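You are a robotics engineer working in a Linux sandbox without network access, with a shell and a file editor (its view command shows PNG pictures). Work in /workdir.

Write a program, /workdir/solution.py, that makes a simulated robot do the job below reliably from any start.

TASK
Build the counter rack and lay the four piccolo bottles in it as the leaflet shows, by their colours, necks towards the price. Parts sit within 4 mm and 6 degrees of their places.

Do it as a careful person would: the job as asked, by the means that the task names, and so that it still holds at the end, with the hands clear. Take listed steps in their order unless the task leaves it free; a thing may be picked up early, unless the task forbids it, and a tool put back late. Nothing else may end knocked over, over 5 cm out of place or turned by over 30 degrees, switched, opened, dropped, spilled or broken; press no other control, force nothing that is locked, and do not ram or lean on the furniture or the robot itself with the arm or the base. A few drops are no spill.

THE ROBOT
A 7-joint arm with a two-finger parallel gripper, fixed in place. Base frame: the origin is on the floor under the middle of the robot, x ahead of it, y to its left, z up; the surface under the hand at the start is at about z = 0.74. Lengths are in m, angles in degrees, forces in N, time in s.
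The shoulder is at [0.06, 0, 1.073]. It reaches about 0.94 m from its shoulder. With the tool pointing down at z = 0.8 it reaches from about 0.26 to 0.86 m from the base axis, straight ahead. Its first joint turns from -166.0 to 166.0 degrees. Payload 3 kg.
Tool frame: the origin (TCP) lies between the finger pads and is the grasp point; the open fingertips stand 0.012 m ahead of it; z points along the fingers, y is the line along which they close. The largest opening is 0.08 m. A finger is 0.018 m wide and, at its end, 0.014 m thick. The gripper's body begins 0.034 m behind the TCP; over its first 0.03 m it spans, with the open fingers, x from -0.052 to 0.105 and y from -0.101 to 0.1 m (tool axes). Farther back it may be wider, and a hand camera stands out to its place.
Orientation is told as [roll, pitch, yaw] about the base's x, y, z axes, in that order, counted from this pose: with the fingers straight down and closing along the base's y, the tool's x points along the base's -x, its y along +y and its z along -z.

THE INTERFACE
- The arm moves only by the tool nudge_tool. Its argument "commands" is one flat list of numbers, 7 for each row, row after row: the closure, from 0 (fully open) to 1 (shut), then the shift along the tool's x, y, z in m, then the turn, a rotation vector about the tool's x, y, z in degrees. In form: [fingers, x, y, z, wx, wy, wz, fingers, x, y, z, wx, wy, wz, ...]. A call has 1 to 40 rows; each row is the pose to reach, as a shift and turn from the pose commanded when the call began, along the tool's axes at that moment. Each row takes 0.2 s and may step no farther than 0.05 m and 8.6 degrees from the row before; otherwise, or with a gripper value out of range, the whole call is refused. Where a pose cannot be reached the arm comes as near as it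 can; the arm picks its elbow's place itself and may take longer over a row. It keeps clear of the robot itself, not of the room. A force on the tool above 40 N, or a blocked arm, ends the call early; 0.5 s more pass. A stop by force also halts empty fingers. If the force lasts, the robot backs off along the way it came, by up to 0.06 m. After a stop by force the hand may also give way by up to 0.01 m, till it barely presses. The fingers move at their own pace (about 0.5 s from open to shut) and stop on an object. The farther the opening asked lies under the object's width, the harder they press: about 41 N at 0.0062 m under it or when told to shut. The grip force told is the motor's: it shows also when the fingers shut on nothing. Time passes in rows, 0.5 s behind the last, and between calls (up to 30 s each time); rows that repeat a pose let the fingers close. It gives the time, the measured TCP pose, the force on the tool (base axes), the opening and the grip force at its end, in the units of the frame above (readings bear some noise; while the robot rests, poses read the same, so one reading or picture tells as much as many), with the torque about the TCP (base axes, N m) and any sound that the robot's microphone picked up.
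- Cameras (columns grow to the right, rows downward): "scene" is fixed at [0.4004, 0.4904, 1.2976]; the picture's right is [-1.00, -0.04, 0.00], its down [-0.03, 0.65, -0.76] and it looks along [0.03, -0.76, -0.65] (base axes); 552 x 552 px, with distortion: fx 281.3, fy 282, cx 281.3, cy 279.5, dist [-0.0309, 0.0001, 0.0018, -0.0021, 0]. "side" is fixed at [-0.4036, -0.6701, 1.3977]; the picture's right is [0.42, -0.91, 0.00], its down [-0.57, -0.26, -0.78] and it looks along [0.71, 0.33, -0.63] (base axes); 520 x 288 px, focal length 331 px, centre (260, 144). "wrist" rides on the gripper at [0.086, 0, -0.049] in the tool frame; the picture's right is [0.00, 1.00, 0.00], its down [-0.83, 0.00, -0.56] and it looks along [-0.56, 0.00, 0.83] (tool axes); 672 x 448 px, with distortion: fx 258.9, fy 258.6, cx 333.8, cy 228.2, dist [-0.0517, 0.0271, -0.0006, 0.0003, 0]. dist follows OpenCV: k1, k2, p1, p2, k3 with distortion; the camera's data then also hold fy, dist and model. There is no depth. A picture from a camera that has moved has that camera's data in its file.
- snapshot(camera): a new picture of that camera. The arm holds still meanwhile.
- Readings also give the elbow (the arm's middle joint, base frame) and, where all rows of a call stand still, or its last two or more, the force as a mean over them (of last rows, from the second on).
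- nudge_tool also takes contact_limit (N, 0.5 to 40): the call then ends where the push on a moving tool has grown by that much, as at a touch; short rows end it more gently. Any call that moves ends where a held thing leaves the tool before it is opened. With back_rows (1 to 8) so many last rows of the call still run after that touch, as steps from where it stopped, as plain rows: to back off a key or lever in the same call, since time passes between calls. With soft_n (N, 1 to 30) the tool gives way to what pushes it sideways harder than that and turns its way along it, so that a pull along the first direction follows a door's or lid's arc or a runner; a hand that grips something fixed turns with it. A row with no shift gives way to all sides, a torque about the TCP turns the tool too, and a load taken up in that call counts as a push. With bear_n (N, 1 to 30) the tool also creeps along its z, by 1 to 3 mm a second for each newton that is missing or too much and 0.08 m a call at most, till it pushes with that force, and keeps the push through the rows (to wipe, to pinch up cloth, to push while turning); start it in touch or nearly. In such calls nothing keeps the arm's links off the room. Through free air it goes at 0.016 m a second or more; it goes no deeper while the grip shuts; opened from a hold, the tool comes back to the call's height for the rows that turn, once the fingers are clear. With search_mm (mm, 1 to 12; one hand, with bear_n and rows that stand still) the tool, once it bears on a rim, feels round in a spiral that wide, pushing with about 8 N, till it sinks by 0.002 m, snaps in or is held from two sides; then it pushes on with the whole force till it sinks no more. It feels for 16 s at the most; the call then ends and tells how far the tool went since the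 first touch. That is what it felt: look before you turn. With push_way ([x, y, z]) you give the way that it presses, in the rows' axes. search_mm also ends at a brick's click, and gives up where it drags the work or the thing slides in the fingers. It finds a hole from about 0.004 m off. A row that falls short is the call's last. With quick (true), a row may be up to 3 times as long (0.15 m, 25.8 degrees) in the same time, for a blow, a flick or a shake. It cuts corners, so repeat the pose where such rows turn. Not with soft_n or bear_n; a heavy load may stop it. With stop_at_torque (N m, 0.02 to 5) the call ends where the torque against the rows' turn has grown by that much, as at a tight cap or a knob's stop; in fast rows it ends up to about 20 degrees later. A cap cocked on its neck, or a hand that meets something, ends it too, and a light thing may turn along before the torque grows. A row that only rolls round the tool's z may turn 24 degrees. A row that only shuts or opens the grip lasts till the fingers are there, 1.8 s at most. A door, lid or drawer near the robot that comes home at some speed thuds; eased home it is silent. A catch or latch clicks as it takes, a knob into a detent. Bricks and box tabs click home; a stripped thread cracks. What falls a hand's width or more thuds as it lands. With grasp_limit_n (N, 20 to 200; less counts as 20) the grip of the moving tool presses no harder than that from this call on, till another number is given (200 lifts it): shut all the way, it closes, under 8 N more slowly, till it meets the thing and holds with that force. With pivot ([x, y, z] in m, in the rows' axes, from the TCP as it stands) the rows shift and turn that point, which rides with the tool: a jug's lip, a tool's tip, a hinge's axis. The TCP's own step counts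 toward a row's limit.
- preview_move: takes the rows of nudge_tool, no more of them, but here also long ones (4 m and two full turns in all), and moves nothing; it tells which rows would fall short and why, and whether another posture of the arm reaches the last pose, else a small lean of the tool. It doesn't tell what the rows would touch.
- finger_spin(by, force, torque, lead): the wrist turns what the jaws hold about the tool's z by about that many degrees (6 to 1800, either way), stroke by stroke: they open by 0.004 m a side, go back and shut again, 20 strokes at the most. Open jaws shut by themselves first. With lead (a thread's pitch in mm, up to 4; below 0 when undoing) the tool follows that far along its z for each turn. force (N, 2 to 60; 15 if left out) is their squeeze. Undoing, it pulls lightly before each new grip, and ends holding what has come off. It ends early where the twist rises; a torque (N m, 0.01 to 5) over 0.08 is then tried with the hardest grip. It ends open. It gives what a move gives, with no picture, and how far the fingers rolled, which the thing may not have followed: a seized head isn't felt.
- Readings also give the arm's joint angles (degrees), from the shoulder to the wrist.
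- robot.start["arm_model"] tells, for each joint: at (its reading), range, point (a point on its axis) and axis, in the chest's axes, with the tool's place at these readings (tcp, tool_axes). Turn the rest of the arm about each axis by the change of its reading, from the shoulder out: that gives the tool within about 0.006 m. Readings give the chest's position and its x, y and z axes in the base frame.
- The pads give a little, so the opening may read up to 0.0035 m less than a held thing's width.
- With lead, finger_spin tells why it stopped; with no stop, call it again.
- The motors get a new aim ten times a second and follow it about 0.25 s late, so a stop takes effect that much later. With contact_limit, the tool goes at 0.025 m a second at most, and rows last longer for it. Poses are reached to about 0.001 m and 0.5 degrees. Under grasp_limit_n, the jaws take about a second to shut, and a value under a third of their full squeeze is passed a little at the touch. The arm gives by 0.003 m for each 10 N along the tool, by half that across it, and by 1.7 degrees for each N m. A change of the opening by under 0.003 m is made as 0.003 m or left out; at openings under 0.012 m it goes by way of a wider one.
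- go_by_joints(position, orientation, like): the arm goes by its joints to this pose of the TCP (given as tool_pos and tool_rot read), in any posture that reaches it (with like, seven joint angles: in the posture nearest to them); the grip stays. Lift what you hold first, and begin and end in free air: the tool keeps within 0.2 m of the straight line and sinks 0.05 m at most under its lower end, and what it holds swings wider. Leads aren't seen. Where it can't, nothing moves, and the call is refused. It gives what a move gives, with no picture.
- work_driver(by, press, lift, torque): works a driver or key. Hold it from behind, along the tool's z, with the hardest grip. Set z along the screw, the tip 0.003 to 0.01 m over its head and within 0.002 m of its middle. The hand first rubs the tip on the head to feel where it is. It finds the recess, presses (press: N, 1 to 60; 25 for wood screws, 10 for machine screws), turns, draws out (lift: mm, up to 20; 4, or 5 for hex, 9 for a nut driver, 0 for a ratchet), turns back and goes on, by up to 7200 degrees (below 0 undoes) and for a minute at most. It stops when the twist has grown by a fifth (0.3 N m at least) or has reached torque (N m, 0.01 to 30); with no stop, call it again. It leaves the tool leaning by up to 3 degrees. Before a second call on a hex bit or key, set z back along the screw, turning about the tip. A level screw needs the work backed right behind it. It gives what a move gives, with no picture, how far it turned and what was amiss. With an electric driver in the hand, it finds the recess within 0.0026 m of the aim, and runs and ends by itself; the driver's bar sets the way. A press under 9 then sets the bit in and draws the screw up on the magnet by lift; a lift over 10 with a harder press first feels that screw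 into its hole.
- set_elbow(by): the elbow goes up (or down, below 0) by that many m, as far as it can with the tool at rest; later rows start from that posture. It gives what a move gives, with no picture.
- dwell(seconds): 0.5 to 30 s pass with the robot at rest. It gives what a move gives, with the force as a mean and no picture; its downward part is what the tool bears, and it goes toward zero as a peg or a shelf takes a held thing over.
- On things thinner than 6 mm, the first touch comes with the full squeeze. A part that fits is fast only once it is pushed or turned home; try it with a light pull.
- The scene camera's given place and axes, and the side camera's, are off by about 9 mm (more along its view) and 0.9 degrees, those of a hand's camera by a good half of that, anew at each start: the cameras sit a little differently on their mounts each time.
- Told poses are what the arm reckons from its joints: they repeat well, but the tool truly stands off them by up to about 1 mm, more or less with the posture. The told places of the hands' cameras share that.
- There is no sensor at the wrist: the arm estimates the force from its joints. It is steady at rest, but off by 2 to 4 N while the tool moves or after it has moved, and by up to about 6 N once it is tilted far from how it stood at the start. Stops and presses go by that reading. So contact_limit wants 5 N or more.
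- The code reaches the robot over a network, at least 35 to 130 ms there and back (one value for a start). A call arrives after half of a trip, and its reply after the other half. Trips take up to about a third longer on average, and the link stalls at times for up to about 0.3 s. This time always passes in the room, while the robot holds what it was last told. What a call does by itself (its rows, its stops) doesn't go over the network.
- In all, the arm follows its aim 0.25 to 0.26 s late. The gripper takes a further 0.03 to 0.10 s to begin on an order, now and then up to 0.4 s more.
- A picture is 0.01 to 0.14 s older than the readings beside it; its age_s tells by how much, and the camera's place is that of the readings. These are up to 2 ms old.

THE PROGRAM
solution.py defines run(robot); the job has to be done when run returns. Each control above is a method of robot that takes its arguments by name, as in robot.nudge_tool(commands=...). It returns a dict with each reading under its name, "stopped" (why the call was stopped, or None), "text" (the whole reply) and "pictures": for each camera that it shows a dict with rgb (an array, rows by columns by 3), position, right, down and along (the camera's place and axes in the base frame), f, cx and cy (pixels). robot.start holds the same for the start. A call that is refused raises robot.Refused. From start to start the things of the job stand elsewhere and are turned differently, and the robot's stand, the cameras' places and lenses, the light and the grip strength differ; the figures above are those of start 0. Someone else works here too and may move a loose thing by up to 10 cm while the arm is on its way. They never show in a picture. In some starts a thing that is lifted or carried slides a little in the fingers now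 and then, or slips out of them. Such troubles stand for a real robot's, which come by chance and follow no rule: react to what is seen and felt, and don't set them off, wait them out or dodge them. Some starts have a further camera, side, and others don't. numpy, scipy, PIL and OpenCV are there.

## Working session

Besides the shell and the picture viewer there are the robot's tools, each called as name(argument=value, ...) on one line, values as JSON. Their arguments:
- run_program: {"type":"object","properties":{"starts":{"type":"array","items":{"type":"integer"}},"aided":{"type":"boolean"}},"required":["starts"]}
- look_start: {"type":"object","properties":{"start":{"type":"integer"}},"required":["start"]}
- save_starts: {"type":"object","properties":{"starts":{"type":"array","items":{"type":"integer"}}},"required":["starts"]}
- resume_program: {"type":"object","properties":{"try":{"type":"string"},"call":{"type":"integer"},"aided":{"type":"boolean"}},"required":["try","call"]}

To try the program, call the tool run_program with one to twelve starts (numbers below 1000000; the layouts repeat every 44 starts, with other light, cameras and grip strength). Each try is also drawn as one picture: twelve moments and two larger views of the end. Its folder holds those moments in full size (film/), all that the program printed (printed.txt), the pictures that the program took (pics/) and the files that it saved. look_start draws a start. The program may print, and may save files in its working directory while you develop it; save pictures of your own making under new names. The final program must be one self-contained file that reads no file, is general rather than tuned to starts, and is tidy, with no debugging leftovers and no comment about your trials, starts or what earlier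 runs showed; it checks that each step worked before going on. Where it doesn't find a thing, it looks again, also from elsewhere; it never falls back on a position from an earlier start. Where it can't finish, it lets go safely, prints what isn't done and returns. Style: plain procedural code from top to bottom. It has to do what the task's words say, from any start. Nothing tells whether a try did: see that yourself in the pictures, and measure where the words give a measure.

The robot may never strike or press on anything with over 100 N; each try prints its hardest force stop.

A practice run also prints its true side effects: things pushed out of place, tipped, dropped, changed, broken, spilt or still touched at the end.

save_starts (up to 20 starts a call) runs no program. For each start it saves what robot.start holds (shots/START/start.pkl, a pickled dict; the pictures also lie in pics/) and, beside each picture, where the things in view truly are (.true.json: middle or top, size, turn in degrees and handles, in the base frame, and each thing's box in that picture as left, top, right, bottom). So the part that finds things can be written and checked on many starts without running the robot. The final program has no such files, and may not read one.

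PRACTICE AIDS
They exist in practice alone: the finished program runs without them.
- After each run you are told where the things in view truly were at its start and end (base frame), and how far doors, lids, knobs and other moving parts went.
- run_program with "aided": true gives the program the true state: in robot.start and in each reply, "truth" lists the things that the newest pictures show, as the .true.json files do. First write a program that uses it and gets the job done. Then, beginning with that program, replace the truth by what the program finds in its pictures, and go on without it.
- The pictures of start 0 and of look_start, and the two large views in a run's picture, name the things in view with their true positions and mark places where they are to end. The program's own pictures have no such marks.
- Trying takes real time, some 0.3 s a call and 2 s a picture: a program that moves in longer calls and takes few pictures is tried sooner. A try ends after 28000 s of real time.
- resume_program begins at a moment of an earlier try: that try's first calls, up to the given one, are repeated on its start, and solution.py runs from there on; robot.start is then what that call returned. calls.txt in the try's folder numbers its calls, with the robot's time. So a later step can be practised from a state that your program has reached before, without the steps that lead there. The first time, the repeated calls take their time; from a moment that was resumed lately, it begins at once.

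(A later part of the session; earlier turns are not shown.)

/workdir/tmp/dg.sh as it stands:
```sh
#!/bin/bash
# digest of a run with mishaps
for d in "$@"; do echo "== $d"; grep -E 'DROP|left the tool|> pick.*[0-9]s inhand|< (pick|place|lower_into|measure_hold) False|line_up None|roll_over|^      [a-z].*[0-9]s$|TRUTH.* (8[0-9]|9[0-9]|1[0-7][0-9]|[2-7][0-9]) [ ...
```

```bash
cd /workdir && tmp/dg.sh runs/014_start*
```

```text
== runs/014_start58
 > find_rack [45, 0, -45 ..7]
 < find_rack True 
 DROP 5 0.02 0.03
  TRUTH rack post [0.765, 0.213, 0.8] -60.0 31 20
 < pick False 
      post(763.1 213.8 800.5 | 1.4 -21.4 -0.3) m-0.01/124s
 DROP 2 0.023 0.05
  TRUTH rack post [0.763, 0.211, 0.799] -59.0 33 3
  TRUTH rack post [-0.9, -0.302, 0.01] -146.0 90 1744
  TRUTH rack post [-0.924, -0.318, 0.01] 34.0 90 29
 < plans []  
 < pick False 
 < plans []  
 < pick False 
 < plans []  
== runs/014_start59
 > find_rack [45, 0, -45 ..7]
 < find_rack True 
 DROP 5 0.03 0.01
 < pick False 
      post(621.2 272.1 813.8 | -0.0 0.3 0.1) m+0.14/147s
 > pick plan 3.6 #5 o0.036 post(621.2 272.1 813.8 | -0.0 0.3 0.1) m+0.14/147s inhand(-0.0 0.0 17.0 | -180.0 0.0 -75.0)
 DROP 2 0.006 0.05
 DROP 6 0.007 0.0
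 DROP 7 0.015 0.05
  TRUTH tall cradle rail [0.503, 0.078, 0.762] -49.0 90 33
      tall rail(517.0 91.0 761.2 | 89.0 0.0 -48.6) m+0.24/479s
 < plans []  
 > roll_over tall rail(517.0 91.0 761.2 | 89.0 0.0 -48.6) m+0.24/479s
 < roll_over None 
  TRUTH tall cradle rail [0.499, 0.074, 0.762] -49.0 90 6
      tall rail(513.0 86.8 761.1 | 87.7 -0.0 -48.5) m+0.21/476s
 < plans []  
 > roll_over tall rail(513.0 86.8 761.1 | 87.7 -0.0 -48.5) m+0.21/476s
 < roll_over None 
  TRUTH tall cradle rail [0.493, 0.068, 0.762] -46.0 90 8
      tall rail(505.8 81.1 760.9 | 88.8 0.2 -45.9) m+0.23/480s
 < plans []  
 > roll_over tall rail(505.8 81.1 760.9 | 88.8 0.2 -45.9) m+0.23/480s
 < roll_over None 
  TRUTH tall cradle rail [0.489, 0.064, 0.762] -46.0 90 6
      tall rail(502.4 77.7 761.5 | 88.5 -0.1 -46.1) m+0.21/480s
 < plans []  
 > roll_over tall rail(502.4 77.7 761.5 | 88.5 -0.1 -46.1) m+0.21/480s
 < roll_over None 
  TRUTH tall cradle rail [0.483, 0.06, 0.762] -49.0 90 7
      tall rail(495.8 71.7 759.8 | 82.4 0.2 -48.9) m+0.18/467s
 < plans []  
 > roll_over tall rail(495.8 71.7 759.8 | 82.4 0.2 -48.9) m+0.18/467s
 < roll_over None 
  TRUTH tall cradle rail [0.478, 0.057, 0.762] -50.0 90 6
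      tall rail(492.9 69.5 762.3 | 91.9 0.3 -49.9) m+0.22/477s
 < plans []  
 > roll_over tall rail(492.9 69.5 762.3 | 91.9 0.3 -49.9) m+0.22/477s
 < roll_over None 
  TRUTH tall cradle rail [0.474, 0.052, 0.762] -50.0 90 6
== runs/014_start60
 > find_rack [45, 0, -45 ..7]
 < find_rack True 
 DROP 2 0.013 0.04
  TRUTH rack post [0.413, 0.198, 0.75] -150.0 90 257
      post(413.2 198.2 751.7 | 90.8 -0.1 29.8) m+0.07/126s
 DROP 5 0.013 0.02
      post(412.3 197.7 751.8 | 90.7 -0.1 29.7) m+0.12/54s
 > pick plan 14.1 #3 o0.036 post(412.3 197.7 751.8 | 90.7 -0.1 29.7) m+0.12/54s inhand(6.9 0.0 17.0 | -135.0 -0.0 90.0)
 DROP 6 0.024 0.01
 DROP 7 0.009 0.04
  [339] the held thing left the tool; the commanded pose is now the measured one 
 < pick False 
```

```bash
cd /workdir; ls; wc -l src/*; cat build.sh; cat src/a_models.py
```

```text
aided.py
build.sh
lib0.py
pics
runs
shots
solution.py
src
start0
tmp
  145 src/a_models.py
  183 src/b_vision.py
   66 src/b_vz_hunt.py
  130 src/c_motion.py
  276 src/d_world.py
  127 src/e_plan.py
  211 src/f_work.py
 1138 total
#!/bin/bash
# build.sh [dev files...]: with no arguments builds the clean solution.py
cd /workdir; cat src/[a-y]_*.py "$@" > solution.py; python -m pyflakes solution.py 2>/dev/null; python -c "import ast;ast.parse(open('solution.py').read())"; wc -l solution.py
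"""Builds the counter rack and lays the four piccolo bottles in it, as the leaflet shows.

Every part has a small solid model.  The hand camera is calibrated on the plinth, and the models are fitted to the
edges in its pictures: before each grasp, while a part is held, and after it is let go.
Lengths are in m and angles in degrees; a pose is a 4 x 4 matrix in the base frame.
"""
from itertools import islice, product
from types import SimpleNamespace

import cv2
import numpy as np
from scipy.optimize import least_squares
from scipy.spatial.transform import Rotation

TABLE = 0.74
UP = np.array([0.0, 0.0, 1.0])
FINGERS_DOWN = np.diag([-1.0, 1.0, -1.0, 1.0])


# ---------------------------------------------------------------- poses

def make_pose(position=(0, 0, 0), roll=0.0, pitch=0.0, yaw=0.0):
    pose = np.eye(4)
    pose[:3, :3] = Rotation.from_euler("xyz", [roll, pitch, yaw], degrees=True).as_matrix()
    pose[:3, 3] = position
    return pose


def shifted(pose, shift):
    return make_pose(shift) @ pose


def stepped(pose, step):
    """The pose after a small shift and turn (rotation vector) along its own axes."""
    change = make_pose(step[:3])
    change[:3, :3] = Rotation.from_rotvec(step[3:], degrees=True).as_matrix()
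    return pose @ change


def step_between(start, end):
    change = np.linalg.inv(start) @ end
    return np.r_[change[:3, 3], Rotation.from_matrix(change[:3, :3]).as_rotvec(degrees=True)]


def apply(pose, points):
    return np.asarray(points) @ pose[:3, :3].T + pose[:3, 3]


def unit(vectors):
    return vectors / np.maximum(np.linalg.norm(vectors, axis=-1, keepdims=True), 1e-12)


def heading(vector):
    return np.degrees(np.arctan2(vector[1], vector[0]))


def level(angle):
    return np.array([np.cos(np.radians(angle)), np.sin(np.radians(angle)), 0.0 * angle])


def wrap(angle):
    return (angle + 180) % 360 - 180


def angle_between(a, b):
    return np.degrees(np.arccos(np.clip(unit(a) @ unit(b), -1, 1)))


# ---------------------------------------------------------------- models of the parts (drawn in mm)

def loft(loops, marked=(), blank=()):
    """The solid through a row of polygons: its faces, and points on its edges with the normals on either side.

    Loops in `marked` are borders between colours; the bands after the loops in `blank` show no clear outline.
    """
    loops = np.array(loops, float) / 1000
    ahead = np.roll(loops, -1, 1)
    faces = np.stack([loops[:-1], ahead[:-1], ahead[1:], loops[1:]], 2)
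    normals = unit(np.cross(faces[:, :, 2] - faces[:, :, 0], faces[:, :, 3] - faces[:, :, 1]))
    edges = []
    for i, k in np.ndindex(normals.shape[:2]):
        sides = [(loops[i, k], loops[i + 1, k], normals[i, k - 1], False, i not in blank)]
        if i > 0:
            sides.append((loops[i, k], ahead[i, k], normals[i - 1, k], i in marked, True))
        for a, b, other, border, clear in sides:
            length = np.linalg.norm(b - a)
            count = max(1, round(length / 0.003))
            crease = border or other @ normals[i, k] < 0.85
            for j in range(count if length > 1e-5 else 0):
                edges.append(np.r_[a + (b - a) * (j + 0.5) / count, (b - a) / count, normals[i, k], other, crease, clear])
    return faces.reshape(-1, 4, 3), np.array(edges)


def turned(profile, at=(0, 0, 0), **marks):
    """A solid of revolution about z, from (height, radius) pairs."""
    angles = np.arange(28) * 2 * np.pi / 28
    return loft([np.c_[r * np.cos(angles), r * np.sin(angles), np.full(28, z)] + at for z, r in profile], **marks)


def bar(profile, width, at=(0, 0, 0)):
    """A solid along x that stands on z = 0, from (x, height) pairs."""
    profile = [(profile[0][0], 0), *profile, (profile[-1][0], 0)]
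    half = width / 2
    return loft([np.add([(x, -half, 0), (x, half, 0), (x, half, z), (x, -half, z)], at) for x, z in profile])


def cradle(profile, at=(0, 0, 0)):
    """A rail with two notches and an eye at each end."""
    eye = [(0, 10), (0, 13), (22, 13), (22, 7.5), (19.8, 5.3), (2.2, 5.3), (0, 7.5), (0, 10)]
    body = bar([(-x, z) for x, z in profile[::-1]] + profile, 18, at)
    return [body] + [turned(eye, np.add(at, (x, 0, 0))) for x in (-100, 100)]


def moved(solid, pose):
    faces, edges = solid
    return apply(pose, faces), np.c_[apply(pose, edges[:, :3]), edges[:, 3:12] @ np.kron(np.eye(3), pose[:3, :3].T), edges[:, 12:]]


def model(*solids, colour=None, probes=()):
    """A part made of solids, which shows its colour at the probe points."""
    faces, edges = (np.concatenate(part) for part in zip(*solids))
    return SimpleNamespace(solid=(faces, edges), faces=faces, points=edges[:, :3], spans=edges[:, 3:6], left=edges[:, 6:9], right=edges[:, 9:12],
                           crease=edges[:, 12] > 0, clear=edges[:, 13] > 0, colour=colour, probes=np.array(probes) / 1000)


DARK, GREEN, PINK = 8, 9, 10
LOW_RAIL = [(12, 26), (34.5, 12), (45.5, 12), (68, 26), (72, 26), (81, 21), (91, 21)]
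TALL_RAIL = [(23.5, 38), (35, 26), (45, 26), (56.5, 38), (60.5, 38), (80, 21), (91, 21)]
BOTTLE = turned([(-98, 0), (-98, 23), (-95, 26), (-77, 26), (-20, 26), (-3, 26), (10, 23.5), (26, 17.5), (39, 13),
                 (78, 13), (80, 14.5), (94, 14.5), (98, 11.5), (98, 0)], marked=[7], blank=[3])
BOTTLE_PROBES = [(0, 0, z) for z in (-94, -90, -86, -10, 5, 20, 45, 70, 86, 92)]
POST = turned([(-43, 0), (-43, 3.2), (-40.5, 4.8), (-30, 4.8), (-30, 8.5), (-28.5, 10), (28.5, 10), (30, 8.5), (30, 4.8),
               (40.5, 4.8), (43, 3.2), (43, 0)])
PLINTH = [bar([(-122, 16), (122, 16)], 154), *cradle(LOW_RAIL, (0, 57, 16)), *cradle(TALL_RAIL, (0, -57, 16))]
MODELS = {
    "rack": model(*PLINTH),
    "post": model(POST, colour=DARK, probes=[(0, 0, z) for z in (-24, -12, 0, 12, 24)]),
    "low rail": model(*cradle(LOW_RAIL)),
    "tall rail": model(*cradle(TALL_RAIL)),
    "green bottle": model(BOTTLE, colour=GREEN, probes=BOTTLE_PROBES),
    "pink bottle": model(BOTTLE, colour=PINK, probes=BOTTLE_PROBES),
}
HOLDER = turned([(12, 14), (28, 14), (28, 6)])[1][:, :3]
FINGER = model(loft([[(-x, y0, z), (x, y0, z), (x, y1, z), (-x, y1, z)] for z, x, y0, y1 in
                     [(-50, 0, 10, 38), (-50, 13, 10, 38), (-30, 13, 10, 36), (-10, 11, -1, 17), (13, 10, -1, 14), (13, 0, -1, 14)]]))
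```

```bash
cd /workdir; cat src/b_vision.py
```

```text
# ---------------------------------------------------------------- pictures

def told_pose(picture):
    pose = make_pose(picture["position"])
    pose[:3, :3] = Rotation.from_matrix(np.array([picture["right"], picture["down"], picture["along"]]).T).as_matrix()
    return pose


def make_view(picture, hand, opening):
    """A picture of the hand camera, with the pose of the hand and the outline of its fingers."""
    rgb = np.asarray(picture["rgb"], np.float32)
    light = cv2.GaussianBlur((rgb * np.float32(225 / max(np.percentile(rgb[..., 0], 92), 90))) ** 2, (0, 0), 0.6) + 700
    finger = FINGER.faces + [0, opening / 2, 0]
    return SimpleNamespace(told=hand @ state.lens, hand=hand, light=light, maps=None,
                           fingers=apply(hand, np.concatenate([finger, finger * [-1, -1, 1]])),
                           focal=np.array([picture["f"], picture.get("fy", picture["f"])]),
                           centre=np.array([picture["cx"], picture["cy"]]),
                           dist=np.array(picture.get("dist", np.zeros(5)), float))


def camera(view):
    return stepped(view.told, state.mount)


def project(view, points, pose=None):
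    local = apply(np.linalg.inv(camera(view) if pose is None else pose), points)
    x, y = (np.clip(local[..., i] / np.maximum(local[..., 2], 1e-4), -2, 2) for i in (0, 1))
    k1, k2, p1, p2, k3 = view.dist
    r2 = x * x + y * y
    scale = 1 + r2 * (k1 + r2 * (k2 + r2 * k3))
    bent = [x * scale + 2 * p1 * x * y + p2 * (r2 + 2 * x * x), y * scale + 2 * p2 * x * y + p1 * (r2 + 2 * y * y)]
    return np.stack(bent, -1) * view.focal + view.centre


def on_plane(view, pixels, height):
    """Where the lines of sight through the pixels meet a level plane."""
    flat = cv2.undistortPoints(((pixels - view.centre) / view.focal).reshape(-1, 1, 2), np.eye(3), view.dist)[:, 0]
    pose = camera(view)
    rays = np.c_[flat, np.ones(len(flat))] @ pose[:3, :3].T
    return pose[:3, 3] + rays * ((height - pose[2, 3]) / np.minimum(rays[:, 2], -1e-3))[:, None]


def in_picture(view, pixels):
    rows, columns = view.light.shape[:2]
    return np.all((pixels > 4) & (pixels < [columns - 5, rows - 16]), -1)


def sample(image, pixels):
    flat = pixels.reshape(-1, 2).astype(np.float32)
    padded = np.resize(flat, (len(flat) // 1024 + 1, 1024, 2))
    values = cv2.remap(image, padded, None, cv2.INTER_LINEAR, borderMode=cv2.BORDER_REPLICATE)
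    return values.reshape(-1, *image.shape[2:])[:len(flat)].reshape(pixels.shape[:-1] + image.shape[2:])


def hidden(eye, points, faces):
    """Which of the points lie behind one of the faces."""
    corners = faces - eye
    normals = np.cross(corners[:, 2] - corners[:, 0], corners[:, 3] - corners[:, 1])
    offsets = np.sum(normals * corners[:, 0], 1)
    corners, normals, offsets = corners[offsets < 0], normals[offsets < 0], offsets[offsets < 0]
    rays = unit(points - eye)
    covered = np.ones((len(points), len(corners)), bool)
    for k in range(4):
        covered &= rays @ np.cross(corners[:, k], corners[:, k - 1]).T >= -1e-12
    ray, face = np.nonzero(covered)
    depth = offsets[face] / np.minimum(np.sum(rays[ray] * normals[face], 1), -1e-15)
    return np.isin(np.arange(len(points)), ray[depth < np.linalg.norm(points - eye, axis=1)[ray] - 0.002])


def faces_of(things):
    return [apply(thing.pose, MODELS[thing.kind].faces) for thing in things]


def facing(shape, eye, chosen=slice(None)):
    """Which edge points of a shape lie on its outline or on a crease, as seen from a point in its own frame."""
    sight = eye - shape.points[chosen]
    left, right = np.sum(shape.left[chosen] * sight, 1) > 0, np.sum(shape.right[chosen] * sight, 1) > 0
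    return shape.clear[chosen] & ((left != right) | (left & right & shape.crease[chosen]))


def outline(view, kind, pose, screens):
    """The edge points of a part that show in the picture, in its own frame, with their image normals and weights."""
    shape = MODELS[kind]
    eye = camera(view)[:3, 3]
    shown = np.flatnonzero(facing(shape, apply(np.linalg.inv(pose), eye)))
    points = apply(pose, shape.points[shown])
    pixels = project(view, points)
    spans = project(view, apply(pose, shape.points[shown] + shape.spans[shown])) - pixels
    keep = in_picture(view, pixels)
    keep[keep] = ~hidden(eye, points[keep], np.concatenate([apply(pose, shape.faces), view.fingers, *screens]))
    weights = np.minimum(np.linalg.norm(spans[keep], axis=1) / 4, 1.5)
    return shape.points[shown[keep]], unit(spans[keep]) @ [[0, 1], [-1, 0]], weights


def edge_strength(view, pixels, normals, offsets):
    """How clear an edge crosses each normal at each offset, from 0 to 1."""
    along = normals @ [[0, 1], [-1, 0]]
    line = pixels[:, None] + offsets[:, None] * normals[:, None]
    strip = np.stack([sample(view.light, line + side * along[:, None]) for side in (-1.0, 0.0, 1.0)])
    middle = strip.mean(0)
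    slope = np.gradient(middle, offsets, axis=1)
    across = np.linalg.norm(slope / middle, axis=-1) / 2
    lengthwise = np.linalg.norm((strip[2] - strip[0]) / middle, axis=-1) / 4
    return np.linalg.norm(slope, axis=-1), across / (across + 0.03 + 1.5 * lengthwise)


def measure_edges(view, kind, frame, within, screens, reach):
    """For a part that lies `within` a frame: its outline, how that moves with the frame, and the edges found near it."""
    points, normals, weights = outline(view, kind, frame @ within, screens)
    pixels = project(view, apply(frame @ within, points))
    motion = [np.sum((project(view, apply(stepped(frame, nudge) @ within, points)) - pixels) * normals, 1) / nudge.sum()
              for nudge in np.diag([1e-4] * 3 + [0.05] * 3)]
    offsets = np.arange(-reach, reach + 0.1, 0.5)
    slope, strength = edge_strength(view, pixels, normals, offsets)
    before, middle, after = slope[:, :-2], slope[:, 1:-1], slope[:, 2:]
    places = offsets[1:-1] + 0.25 * (before - after) / np.minimum(before - 2 * middle + after, -1e-9)
    peaks = np.where((middle > before) & (middle >= after), strength[:, 1:-1], 0)
    return points, pixels, normals, weights, np.array(motion).T, places, peaks


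def fit(views, kind, pose, doubt, screens=(), axes=np.eye(4), search=True):
    """Fits a part to the edges near a pose.  `doubt` is that pose's spread along and about the given axes.

    The result has the better pose, the share of the outline that the pictures bear out, and the matched edges.
    """
    start = frame = shifted(axes, pose[:3, 3] - axes[:3, 3])
    within, doubt = np.linalg.inv(start) @ pose, np.asarray(doubt, float)
    for reach, widths in [(16, (2.0, 1.4)), (8, (1.4, 1.0)), (4, (1.0, 0.7)), (4, (0.7, 0.6))][0 if search else 1:]:
        edges = [measure_edges(view, kind, frame, within, screens, reach) for view in views]
        points, pixels, normals, weights, motion, places, peaks = map(np.concatenate, zip(*edges))
        if weights.sum() < 8:
            return SimpleNamespace(kind=kind, pose=pose, support=0.0, extent=0.0, stray=False)
        taken, step = step_between(start, frame), np.zeros(6)
        if search and reach > 4:
            trials = TRIALS * doubt * reach / 16
            blur = np.exp(-0.5 * (np.arange(-6, 7) * 0.5 / (reach / 12)) ** 2)
            padded = np.pad(peaks, ((0, 0), (7, 7)))
            spread = np.max([b * padded[:, i:i + peaks.shape[1] + 2] for i, b in enumerate(blur)], 0)
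            cells = np.clip(np.rint((trials @ motion.T + reach) * 2).astype(int), 0, spread.shape[1] - 1)
            merit = spread[np.arange(len(points)), cells] ** 2 @ weights / weights.sum()
            step = trials[np.argmax(merit - 0.003 * np.sum(((taken + trials) / doubt) ** 2, 1))]
        for width in np.repeat(widths, 3):
            misses = places - (motion @ step)[:, None]
            best = np.arange(len(points)), np.argmax(peaks ** 2 * np.exp(-0.5 * (misses / (1.5 * width)) ** 2), 1)
            trust = weights * peaks[best] ** 2 / (1 + (misses[best] / width) ** 2) ** 2
            normal = motion.T * trust @ motion + np.diag(doubt ** -2.0)
            step = step + np.linalg.solve(normal, motion.T @ (trust * misses[best]) - (taken + step) / doubt ** 2)
        frame = stepped(frame, step)
    agreed = np.clip(peaks[best] / 0.55, 0, 1) ** 2 * np.exp(-0.5 * ((places[best] - motion @ step) / 0.8) ** 2)
    ways = weights[:, None] * (normals @ level(np.arange(0, 180, 15))[:2]) ** 4
    support = np.mean([agreed @ weights / weights.sum(), np.min(agreed @ ways / (ways.sum(0) + 1e-9))])
    return SimpleNamespace(kind=kind, pose=frame @ within, support=support, extent=weights.sum(), stray=False,
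                           matches=(points, pixels + normals * places[best][:, None], normals, trust))


def best_fit(views, kind, poses, doubt, screens=(), axes=np.eye(4)):
    fits = [fit(views, kind, poses[0], doubt, screens, axes, search=False)]
    return max(fits + [fit(views, kind, pose, doubt, screens, axes) for pose in poses], key=lambda found: found.support)


TRIALS = np.r_[np.zeros((1, 6)), np.random.default_rng(0).normal(size=(1500, 6))]
state = SimpleNamespace(mount=np.zeros(6))


def calibrate(views, fits):
    """Finds how the camera sits on its mount from fits of the plinth in several views; returns the plinth's pose."""
    guess = make_pose([*fits[0].pose[:2, 3], TABLE], yaw=heading(fits[0].pose[:, 0]))
    doubt = np.array([0.02, 0.02, 0.001, 0.15, 0.15, 5, 0.008, 0.008, 0.012, 1, 1, 1])

    def misses(scaled):
        values = scaled * doubt
        rows = [scaled]
        for view, found in zip(views, fits):
            points, pixels, normals, trust = found.matches
            seen = project(view, apply(stepped(guess, values[:6]), points), stepped(view.told, values[6:]))
            rows.append(np.sum((seen - pixels) * normals, 1) * np.sqrt(trust / 4))
        return np.concatenate(rows)

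    values = least_squares(misses, np.zeros(12)).x * doubt
    state.mount = values[6:]
    return stepped(guess, values[:6])
```

```bash
cd /workdir; cat src/b_vz_hunt.py src/c_motion.py
```

```text
# ---------------------------------------------------------------- searching a picture for parts

CELL = 0.0025
TILE = 64


def feature_maps(view):
    """For each pixel: how well an edge fits each of eight directions, then how dark, green and pink it is."""
    tone = np.log(view.light) / 2
    across, down = (cv2.Sobel(tone, cv2.CV_32F, *order, scale=1 / 8) for order in ((1, 0), (0, 1)))
    total = np.sum(across ** 2 + down ** 2, -1) + 1e-9
    strength = np.sqrt(total) / (np.sqrt(total) + 0.05)
    maps = []
    for x, y, _ in map(level, np.arange(8) * 22.5):
        share = np.sum((across * np.float32(x) + down * np.float32(y)) ** 2, -1) / total
        maps.append(cv2.GaussianBlur(cv2.dilate(share ** 5 * strength, np.ones((3, 3))), (0, 0), 1.0))
    maps = list(maps - 0.5 * np.mean(maps, 0))
    red, tint = np.sqrt(view.light[..., 0]), tone @ np.float32([1, -2, 1])
    tint -= np.percentile(tint[red >= np.percentile(red, 75)], 35)
    colours = [(120 - red) / 40, (-0.04 - tint) / 0.12, np.minimum((tint - 0.15) / 0.12, (red - 70) / 40)]
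    return np.stack(maps + [cv2.morphologyEx(np.clip(c, 0, 1), cv2.MORPH_CLOSE, np.ones((7, 7))) for c in colours])


def read_maps(view, points):
    if view.maps is None:
        view.maps = feature_maps(view)
    pixels = project(view, points)
    columns, rows = np.moveaxis(np.rint(pixels).astype(int) * in_picture(view, pixels)[..., None], -1, 0)
    return view.maps[:, rows, columns] * in_picture(view, pixels)


def matches(view, kind, rest, yaws, middle):
    """Slides a part, lying as in `rest`, over a square of the table; returns (score, pose) where it matches best."""
    shape, margin = MODELS[kind], 72
    height = apply(rest, shape.points)[:, 2].mean()
    cells = (np.arange(TILE + 2 * margin) - margin - TILE // 2) * CELL
    ground = np.stack(np.broadcast_arrays(cells[:, None] + middle[0], cells + middle[1], height), -1)
    windows = np.lib.stride_tricks.sliding_window_view(read_maps(view, ground), (TILE, TILE), (1, 2))
    bare = np.flatnonzero(~hidden(rest[:3, 3] + UP, apply(rest, shape.points), apply(rest, shape.faces)))

    def mean_at(channels, pixels):
        offsets = np.rint((on_plane(view, pixels, height)[:, :2] - middle[:2]) / CELL).astype(int) + margin
        return windows[(channels, *np.clip(offsets, 0, 2 * margin).T)].mean(0)

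    poses, scores = [make_pose([*middle[:2], 0], yaw=yaw) @ rest for yaw in yaws], []
    for pose in poses:
        shown = bare[facing(shape, apply(np.linalg.inv(pose), view.told[:3, 3]))[bare]]
        pixels, ends = project(view, apply(pose, [shape.points[shown], shape.points[shown] + shape.spans[shown]]))
        channels = np.rint(heading((ends - pixels).T) / 22.5 + 4).astype(int) % 8
        lengths = np.linalg.norm(ends - pixels, axis=1)
        shares = np.cumsum(lengths / np.sqrt(np.bincount(channels, lengths)[channels] + 1))
        chosen = np.searchsorted(shares, np.linspace(0, shares[-1], 120))
        score = mean_at(channels[chosen], pixels[chosen])
        scores.append(score * mean_at(shape.colour, project(view, apply(pose, shape.probes))) if shape.colour else score)
    best, turn = np.max(scores, 0), np.argmax(scores, 0)
    peaks = np.argwhere((best == cv2.dilate(best, np.ones((15, 15)))) & (best > 0.1))
    return [(best[i, j], shifted(poses[turn[i, j]], (cells[i + margin], cells[j + margin], 0))) for i, j in peaks]


def candidates(view, kind, rest, yaws):
    """The likeliest places of a part in a picture taken from above."""
    focus = on_plane(view, view.centre[None] - [0, 40], TABLE)[0]
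    tiles = [focus + (np.array([i, j, 0]) - 1.5) * TILE * CELL for i, j in np.ndindex(4, 4)]
    return sorted((match for middle in tiles for match in matches(view, kind, rest, yaws, middle)), key=lambda m: -m[0])


# ---------------------------------------------------------------- moving the hand

SHOULDER = np.array([0.06, 0.0, 1.073])
OPEN = 0.08


def tool_pose(position, yaw, pitch=0.0, roll=0.0):
    return make_pose(position, roll, pitch, yaw) @ FINGERS_DOWN


def tool_angles(pose):
    return Rotation.from_matrix((pose @ FINGERS_DOWN)[:3, :3]).as_euler("xyz", degrees=True)


def azimuth(position):
    return heading(position - SHOULDER)


def note(reply):
    state.reading = reply
    state.hand = make_pose(reply["tool_pos"], *reply["tool_rot"]) @ FINGERS_DOWN
    return reply


def path_to(goal, stride):
    """Poses on the straight way to a goal, turning the way round that the wrist allows."""
    start, first, last = state.hand[:3, 3], tool_angles(state.hand), tool_angles(goal)
    wound = azimuth(start) - state.reading["joint angles"][6]
    first[2] = wound + wrap(first[2] - wound)
    last[2] = first[2] + wrap(last[2] - first[2])
    twist = last[2] - azimuth(goal[:3, 3]) - 47
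    if abs(twist) > 187:
        last[2] -= 360 * np.sign(twist)
    count = int(max(np.linalg.norm(goal[:3, 3] - start) / stride, np.linalg.norm(last - first) / 7.5)) + 1
    return [make_pose(start + (goal[:3, 3] - start) * share, *(first + (last - first) * share)) @ FINGERS_DOWN
            for share in np.arange(1, count + 1) / count]


def rows_for(poses):
    rows, turn = [], np.zeros(3)
    for pose in poses:
        step = step_between(state.hand, pose)
        turn = min(step[3:], step[3:] - 360 * unit(step[3:]), key=lambda way: np.linalg.norm(way - turn))
        rows += [1 - state.opening / OPEN, *step[:3], *turn]
    return [float(value) for value in rows]


def is_at(goal, distance, angle):
    miss = step_between(state.hand, goal)
    return np.linalg.norm(miss[:3]) < distance and np.linalg.norm(miss[3:]) < angle


def move(goal, stride=0.04, exact=False, **limits):
    """Moves the hand straight to a pose and tells whether it got there."""
    misses = 0
    while misses < 3:
        poses = path_to(goal, stride)[:21]
        if note(state.robot.nudge_tool(commands=rows_for(poses + poses[-1:]), **limits))["stopped"]:
            return False
        if is_at(goal, *((0.0005, 0.25) if exact else (0.005, 1.5))):
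            return True
        misses += len(poses) < 21 or not is_at(poses[-1], 0.02, 5)
    return is_at(goal, 0.002, 1)


def set_fingers(opening):
    state.opening = opening
    return note(state.robot.nudge_tool(commands=rows_for([state.hand] * 3)))["grip_width"]


def look():
    picture = state.robot.snapshot(camera="wrist")["pictures"]["wrist"]
    return make_view(picture, state.hand, state.reading["grip_width"])


def viewpoint(target, distance, yaw, pitch):
    """The pose of the hand from which the camera sees a point a little above the middle of its picture."""
    pose = tool_pose((0, 0, 0), yaw, pitch)
    return shifted(pose, target - apply(pose @ state.lens, distance * unit(np.array([0, -0.2, 1]))))


def can_reach(goal):
    poses = path_to(goal, 0.1)
    return "would fall short" not in state.robot.preview_move(commands=rows_for(poses[::-1][::3][::-1]))["text"]


def stretch(hand):
    """How far the wrist stands from the shoulder with the hand in a pose."""
    x, y, z = apply(np.linalg.inv(hand), SHOULDER)
    return np.hypot(np.hypot(x, y) - 0.088, z + 0.207)


def hand_corners(opening):
    tips = [(x, y, 0.012) for x in (-0.009, 0.009) for y in (-opening / 2 - 0.014, opening / 2 + 0.014)]
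    return np.array(tips + [(x, y, -0.034) for x in (-0.052, 0.105) for y in (-0.101, 0.101)])


def clearance(hand, opening, points):
    """How far the fingers and the gripper's body stay from the points, on their way in along the tool's z."""
    x, y, z = apply(np.linalg.inv(hand), points).T
    fingers = np.max([abs(x) - 0.011, z - 0.012, abs(y) - opening / 2 - 0.015 - np.maximum(-0.008 - z, 0)], 0)
    body = np.max([abs(x - 0.0265) - 0.0785, z + 0.034, abs(y) - 0.101], 0)
    return np.minimum(fingers, body).min(initial=1.0)


def points_of(things):
    return np.concatenate([np.zeros((0, 3))] + [apply(thing.pose, MODELS[thing.kind].points) for thing in things])


def travel(goal, lowest=0.0, **arrival):
    """Goes to a pose over everything that stands near the way, and tells whether it got there."""
    start, end = state.hand[:3, 3], goal[:3, 3]
    stops = [start, end]
    if abs(azimuth(end) - azimuth(start)) > 70:
        stops.insert(1, 0.5 * level((azimuth(end) + azimuth(start)) / 2))
    way = np.concatenate([np.linspace(a, b, 12) for a, b in zip(stops, stops[1:])])
    points = points_of(state.loose + ([state.rack] if state.rack else []))
    near = np.linalg.norm(points[:, None, :2] - way[:, :2], axis=2).min(1) < 0.17
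    load = np.r_[hand_corners(OPEN), points_of([state.held] if state.held else [])]
    hanging = max(pose[2, 3] - apply(pose, load)[:, 2].min() for pose in path_to(goal, 1.0) + [state.hand])
    height = max(points[near, 2].max(initial=TABLE + 0.04) + hanging + (0.02 if state.held else 0.06), end[2], lowest)
    if start[2] < height - 0.005 and not move(shifted(state.hand, UP * (height - start[2]))):
        return False
    if len(stops) > 2 and not move(tool_pose(stops[1] + UP * max(height, start[2]), heading(stops[1]))):
        return False
    if end[2] < height - 0.005 and not move(shifted(goal, UP * (height - end[2]))):
        return False
    return move(goal, **arrival)
```

```bash
cd /workdir; cat src/d_world.py
```

```text
# ---------------------------------------------------------------- where things are

# The leaflet's steps in their order, in the plinth's frame: its price is on the side towards -y.
STEPS = [
    ("green bottle", make_pose((-0.04, 0.004, 0.056), roll=90)),
    ("pink bottle", make_pose((0.04, 0.004, 0.056), roll=90)),
    *[("post", make_pose((x, y, 0.067))) for y in (0.057, -0.057) for x in (-0.1, 0.1)],
    ("low rail", make_pose((0, 0.057, 0.096))),
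    ("tall rail", make_pose((0, -0.057, 0.096))),
    ("pink bottle", make_pose((-0.04, 0.004, 0.136), roll=90)),
    ("green bottle", make_pose((0.04, 0.004, 0.136), roll=90)),
]
COVERED_BY = [(6, 7), (6, 7), (6,), (6,), (7,), (7,), (8, 9), (8, 9), (), ()]

# How a part may lie, as (height over the table, roll, turn after which it looks the same); first as it is laid out.
RESTS = {
    "bottle": [(0.031, 90, 360), (0.06, 90, 360), (0.14, 90, 360)],
    "post": [(0.06, 0, 5), (0.016, 90, 180), (0.04, 90, 180), (0.085, 90, 180)],
    "rail": [(0.006, 0, 180), (0.018, 92, 360), (0.037, 180, 180), (0.096, 0, 180)],
}
CLEAR_MATCH = {"bottle": 0.46, "post": 0.57, "rail": 0.59, "rack": 0.55}
ROUGH = (0.006, 0.006, 0.006, 3, 3, 3)
FINE = (0.003, 0.003, 0.002, 1, 1, 2)


def family(kind):
    return kind.split()[-1]


def merit(found):
    """Above 0 where a fit is borne out as well as that of a part in plain view."""
    return found.support - CLEAR_MATCH[family(found.kind)]


def misfit(kind, pose, other):
    """The distance and the angle between two poses of a part, leaving out turns that do not change it."""
    angles = [angle_between(pose[:3, 2], other[:3, 2])]
    if kind == "post":
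        angles = [min(angles[0], 180 - angles[0])]
    if family(kind) == "rail":
        angles.append(90 - abs(90 - angle_between(pose[:3, 0], other[:3, 0])))
    return np.linalg.norm(pose[:3, 3] - other[:3, 3]), max(angles)


def agrees(kind, pose, other, distance, angle):
    return np.all(np.less(misfit(kind, pose, other), (distance, angle)))


def rack_parts():
    """The parts that belong to the rack by now, its two fixed rails included."""
    fixed = [("low rail", make_pose((0, 0.057, 0.016))), ("tall rail", make_pose((0, -0.057, 0.016)))]
    return [SimpleNamespace(kind=kind, pose=state.rack.pose @ pose) for kind, pose in fixed + list(state.placed.values())]


def update_rack_model():
    MODELS["rack"] = model(*PLINTH, *[moved(MODELS[kind].solid, pose) for kind, pose in state.placed.values()])


def screens_for(part=None):
    """The faces of everything known that may hide a part."""
    held = [SimpleNamespace(kind=state.held.kind, pose=state.hand @ state.held.pose)] if state.held else []
    return faces_of([thing for thing in [state.rack] + state.loose + held if thing and thing is not part])


def look_down_on(point, distance=0.42):
    """A picture from above; the hand stays within easy reach for it."""
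    bearing = heading(point)
    target = level(bearing) * np.clip(np.hypot(*point[:2]), 0.4, 0.66) + UP * TABLE
    travel(viewpoint(target, distance, bearing, 20))
    return look()


def in_plain_view(view, part):
    """Whether most of a part lies inside the picture and is not hidden by the rack."""
    points = points_of([part])[::8]
    if in_picture(view, project(view, points)).mean() < 0.8:
        return False
    return part.kind == "rack" or hidden(camera(view)[:3, 3], points, *faces_of([state.rack])).mean() < 0.4


def colours_of(view, part):
    """How much of each colour the picture shows at a part's probe points."""
    return read_maps(view, apply(part.pose, MODELS[part.kind].probes)).mean(1)


def shows_colour(view, part):
    return not MODELS[part.kind].colour or colours_of(view, part)[MODELS[part.kind].colour] > 0.55


def shows_other_colour(view, part):
    if family(part.kind) != "bottle":
        return False
    colours = colours_of(view, part)
    return colours[[GREEN, PINK]].max() > colours[MODELS[part.kind].colour] + 0.15


def sightings(view, kind, rest, count):
    """Fits of a part at its likeliest places in a picture."""
    height, roll, turn = rest
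    found = []
    poses = (pose for _, pose in candidates(view, kind, make_pose(UP * (TABLE + height), roll), range(0, turn, 5)))
    for pose in islice((pose for pose in poses if in_plain_view(view, SimpleNamespace(kind=kind, pose=pose))), count):
        seen = fit([view], kind, pose, ROUGH)
        if seen.extent > 28 and in_plain_view(view, seen) and shows_colour(view, seen):
            found.append(seen)
    return found


def triangulate(found, view, views):
    """Fits a sighting to all pictures that show it, trying other depths and slopes; gives it if they bear it out."""
    eye, length = view.told[:3, 3], found.pose[:3, 0 if family(found.kind) == "rail" else 2]
    others = [other for other in views if np.linalg.norm(other.told[:3, 3] - eye) > 0.07 and in_plain_view(other, found)]
    others.sort(key=lambda other: abs(np.linalg.norm(other.told[:3, 3] - eye) - 0.25))
    if merit(found) < -0.2 or not others:
        return []
    sight, starts = unit(found.pose[:3, 3] - eye), []
    for depth, slope in product((0, -0.012, 0.012, -0.025, 0.025), (0, -10, 10, -20, 20)):
        starts.append(shifted(found.pose, sight * depth))
        starts[-1][:3, :3] = Rotation.from_rotvec(unit(np.cross(sight, length)) * slope, degrees=True).as_matrix() @ found.pose[:3, :3]
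    found = best_fit([view, others[0]], found.kind, starts, ROUGH)
    found = best_fit([view] + others[:2], found.kind, [found.pose], ROUGH)
    found.stray = True
    return [found] if merit(found) > -0.105 and points_of([found])[:, 2].min() > TABLE - 0.006 else []


def find_rack(bearings):
    """Looks for the rack in one direction after another, and tells whether it was found."""
    for bearing in bearings:
        view = look_down_on(0.56 * level(bearing))
        seen = sightings(view, "rack", (0, 0, 360), 4)
        seen += [fit([view], "rack", found.pose @ make_pose(yaw=180), ROUGH) for found in seen]
        if seen and max(map(merit, seen)) > -0.05:
            state.rack = max(seen, key=merit)
            return True
    return False


def calibrate_on_rack():
    """Looks at the plinth from several sides to learn its place, which way it faces, and how the camera is mounted."""
    middle, views = state.rack.pose[:3, 3] + 0.03 * UP, []
    for aside, turn, pitch in (0.12, 0, 18), (-0.12, 0, 12), (0, -70, 5), (0, 110, 20):
        travel(viewpoint(middle + aside * level(azimuth(middle) + 90), 0.27, azimuth(middle) + turn, pitch))
        views.append(look())
    ways = [[best_fit([view], "rack", [state.rack.pose @ make_pose(yaw=turn)], ROUGH) for view in views] for turn in (0, 180)]
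    fits = max(ways, key=lambda way: sum(map(merit, way)))
    for _ in range(3):
        good = [(view, found) for view, found in zip(views, fits) if merit(found) > -0.1]
        if len(good) < 2:
            return False
        state.rack.pose = calibrate(*zip(*good))
        fits = [best_fit([view], "rack", [state.rack.pose], FINE) for view in views]
    return len(good) == len(views) and np.mean(list(map(merit, fits))) > 0


def locate_rack(view):
    """The rack's pose as a close picture shows it, or None if it does not stand where it did."""
    found = best_fit([view], "rack", [state.rack.pose], (0.003, 0.003, 0.001, 0.3, 0.3, 1), screens_for(state.rack))
    if found.extent < 60:
        return state.rack.pose
    if merit(found) < -0.2:
        return None
    state.rack.pose = make_pose([*found.pose[:2, 3], TABLE], yaw=heading(found.pose[:, 0]))
    return found.pose


def find_rack_again():
    bearing = heading(state.rack.pose[:3, 3])
    return find_rack([bearing + turn for turn in (0, 15, -15)])


def locate(view, part):
    """Fits a known part in a close picture; a bottle is also tried shifted, as its label can pass for its end."""
    shifts = (0, -0.018, 0.018) if family(part.kind) == "bottle" else (0,)
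    starts = [part.pose @ make_pose(UP * shift) for shift in shifts]
    return best_fit([view], part.kind, starts, (0.005, 0.005, 0.003, 1.5, 1.5, 3), screens_for(part))


def forget(part):
    state.loose = [other for other in state.loose if other is not part]


def overlaps(a, b, share=0.5):
    gaps = np.linalg.norm(points_of([a])[::16, None] - points_of([b])[::16], axis=2)
    return np.mean(gaps.min(1) < 0.008) > share


def belief(found):
    doubts = sum(agrees(found.kind, found.pose, other.pose, 0.012, 8) for other in state.refuted)
    return merit(found) + 0.06 * (found.stray - doubts)


def settle(seen):
    """Takes the best sightings that leave each other room as the loose parts; returns the kinds still in doubt."""
    state.loose, missing = [], [kind for number, (kind, _) in enumerate(STEPS) if number not in state.placed]
    for found in sorted(seen, key=belief, reverse=True):
        if found.kind in missing and belief(found) > -0.1 and not any(overlaps(found, other) for other in state.loose + rack_parts()):
            state.loose.append(found)
            missing.remove(found.kind)
    return set(missing + [found.kind for found in state.loose if belief(found) < 0])


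def survey(first=None):
    """Looks over the table, round a given point first, till every part that is still to be fitted has been found."""
    bearing = heading(state.rack.pose[:3, 3])
    spots = [] if first is None else [apply(make_pose(yaw=turn), first) for turn in (0, 14, -14)]
    spots += [reach * level(bearing + turn) for reach, turn in
              ((0.6, 28), (0.6, -28), (0.6, 0), (0.7, -20), (0.7, 20), (0.5, 50), (0.4, 0), (0.5, -50))]
    views, seen, known, searched = [], [], list(state.loose), set()
    for spot in spots:
        views.append(look_down_on(spot))
        for part in [part for part in known if in_plain_view(views[-1], part)]:
            known = [other for other in known if other is not part]
            seen.append(best_fit(views[-1:], part.kind, [part.pose], FINE))
            seen[-1].stray = part.stray
        for stage, number in np.ndindex(5 if len(views) > 2 else 1, len(views)):
            for kind in settle(seen + known):
                if stage <= len(RESTS[family(kind)]) and (stage, number, kind) not in searched:
                    searched.add((stage, number, kind))
                    for found in sightings(views[number], kind, RESTS[family(kind)][max(stage - 1, 0)], 9 if kind == "post" else 6):
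                        if stage == 0:
                            seen.append(found)
                        elif not any(overlaps(found, other) for other in state.loose if belief(other) > 0):
                            seen += triangulate(found, views[number], views)
        if not settle(seen + known) or len(views) > 4 and len(state.loose) + len(state.placed) == len(STEPS):
            return


def check_place(number, views):
    """Notes whether the part of a step sits in its place; one that lies beside its place is noted as loose."""
    kind, slot = STEPS[number]
    state.placed.pop(number, None)
    update_rack_model()
    state.loose = [part for part in state.loose if not agrees(kind, part.pose, state.rack.pose @ slot, 0.012, 10)]
    beside = []
    for view in views:
        found = locate(view, SimpleNamespace(kind=kind, pose=state.rack.pose @ slot))
        if merit(found) < -0.15 or found.extent < 25 or shows_other_colour(view, found):
            continue
        state.loose.append(found)
        rack = locate_rack(view)
        forget(found)
        if rack is not None and agrees(kind, found.pose, rack @ slot, 0.003, 4):
            state.placed[number] = kind, np.linalg.inv(rack) @ found.pose
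            update_rack_model()
            return True
        beside = [found]
    state.loose += beside
    return False


def next_steps():
    """The places that may be filled now: the first open one, or any open socket, the farthest first."""
    numbers = [number for number in range(len(STEPS)) if number not in state.placed]
    if not numbers or STEPS[numbers[0]][0] != "post":
        return numbers[:1]
    return sorted((number for number in numbers if STEPS[number][0] == "post"),
                  key=lambda number: -np.hypot(*(state.rack.pose @ STEPS[number][1])[:2, 3]))


def inspect_rack():
    """Looks at the rack from two sides and checks every part on it that the hand could still take off."""
    for _ in range(2):
        middle, views = state.rack.pose[:3, 3] + 0.08 * UP, []
        for aside in 0.07, -0.07:
            travel(viewpoint(middle + aside * level(azimuth(middle) + 90), 0.24, azimuth(middle), 12))
            views.append(look())
        if any(locate_rack(view) is not None for view in views):
            uncovered = [number for number in state.placed if not set(COVERED_BY[number]) & set(state.placed)]
            for number in uncovered + next_steps():
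                check_place(number, views)
            return True
        if not find_rack_again():
            break
    return False
```

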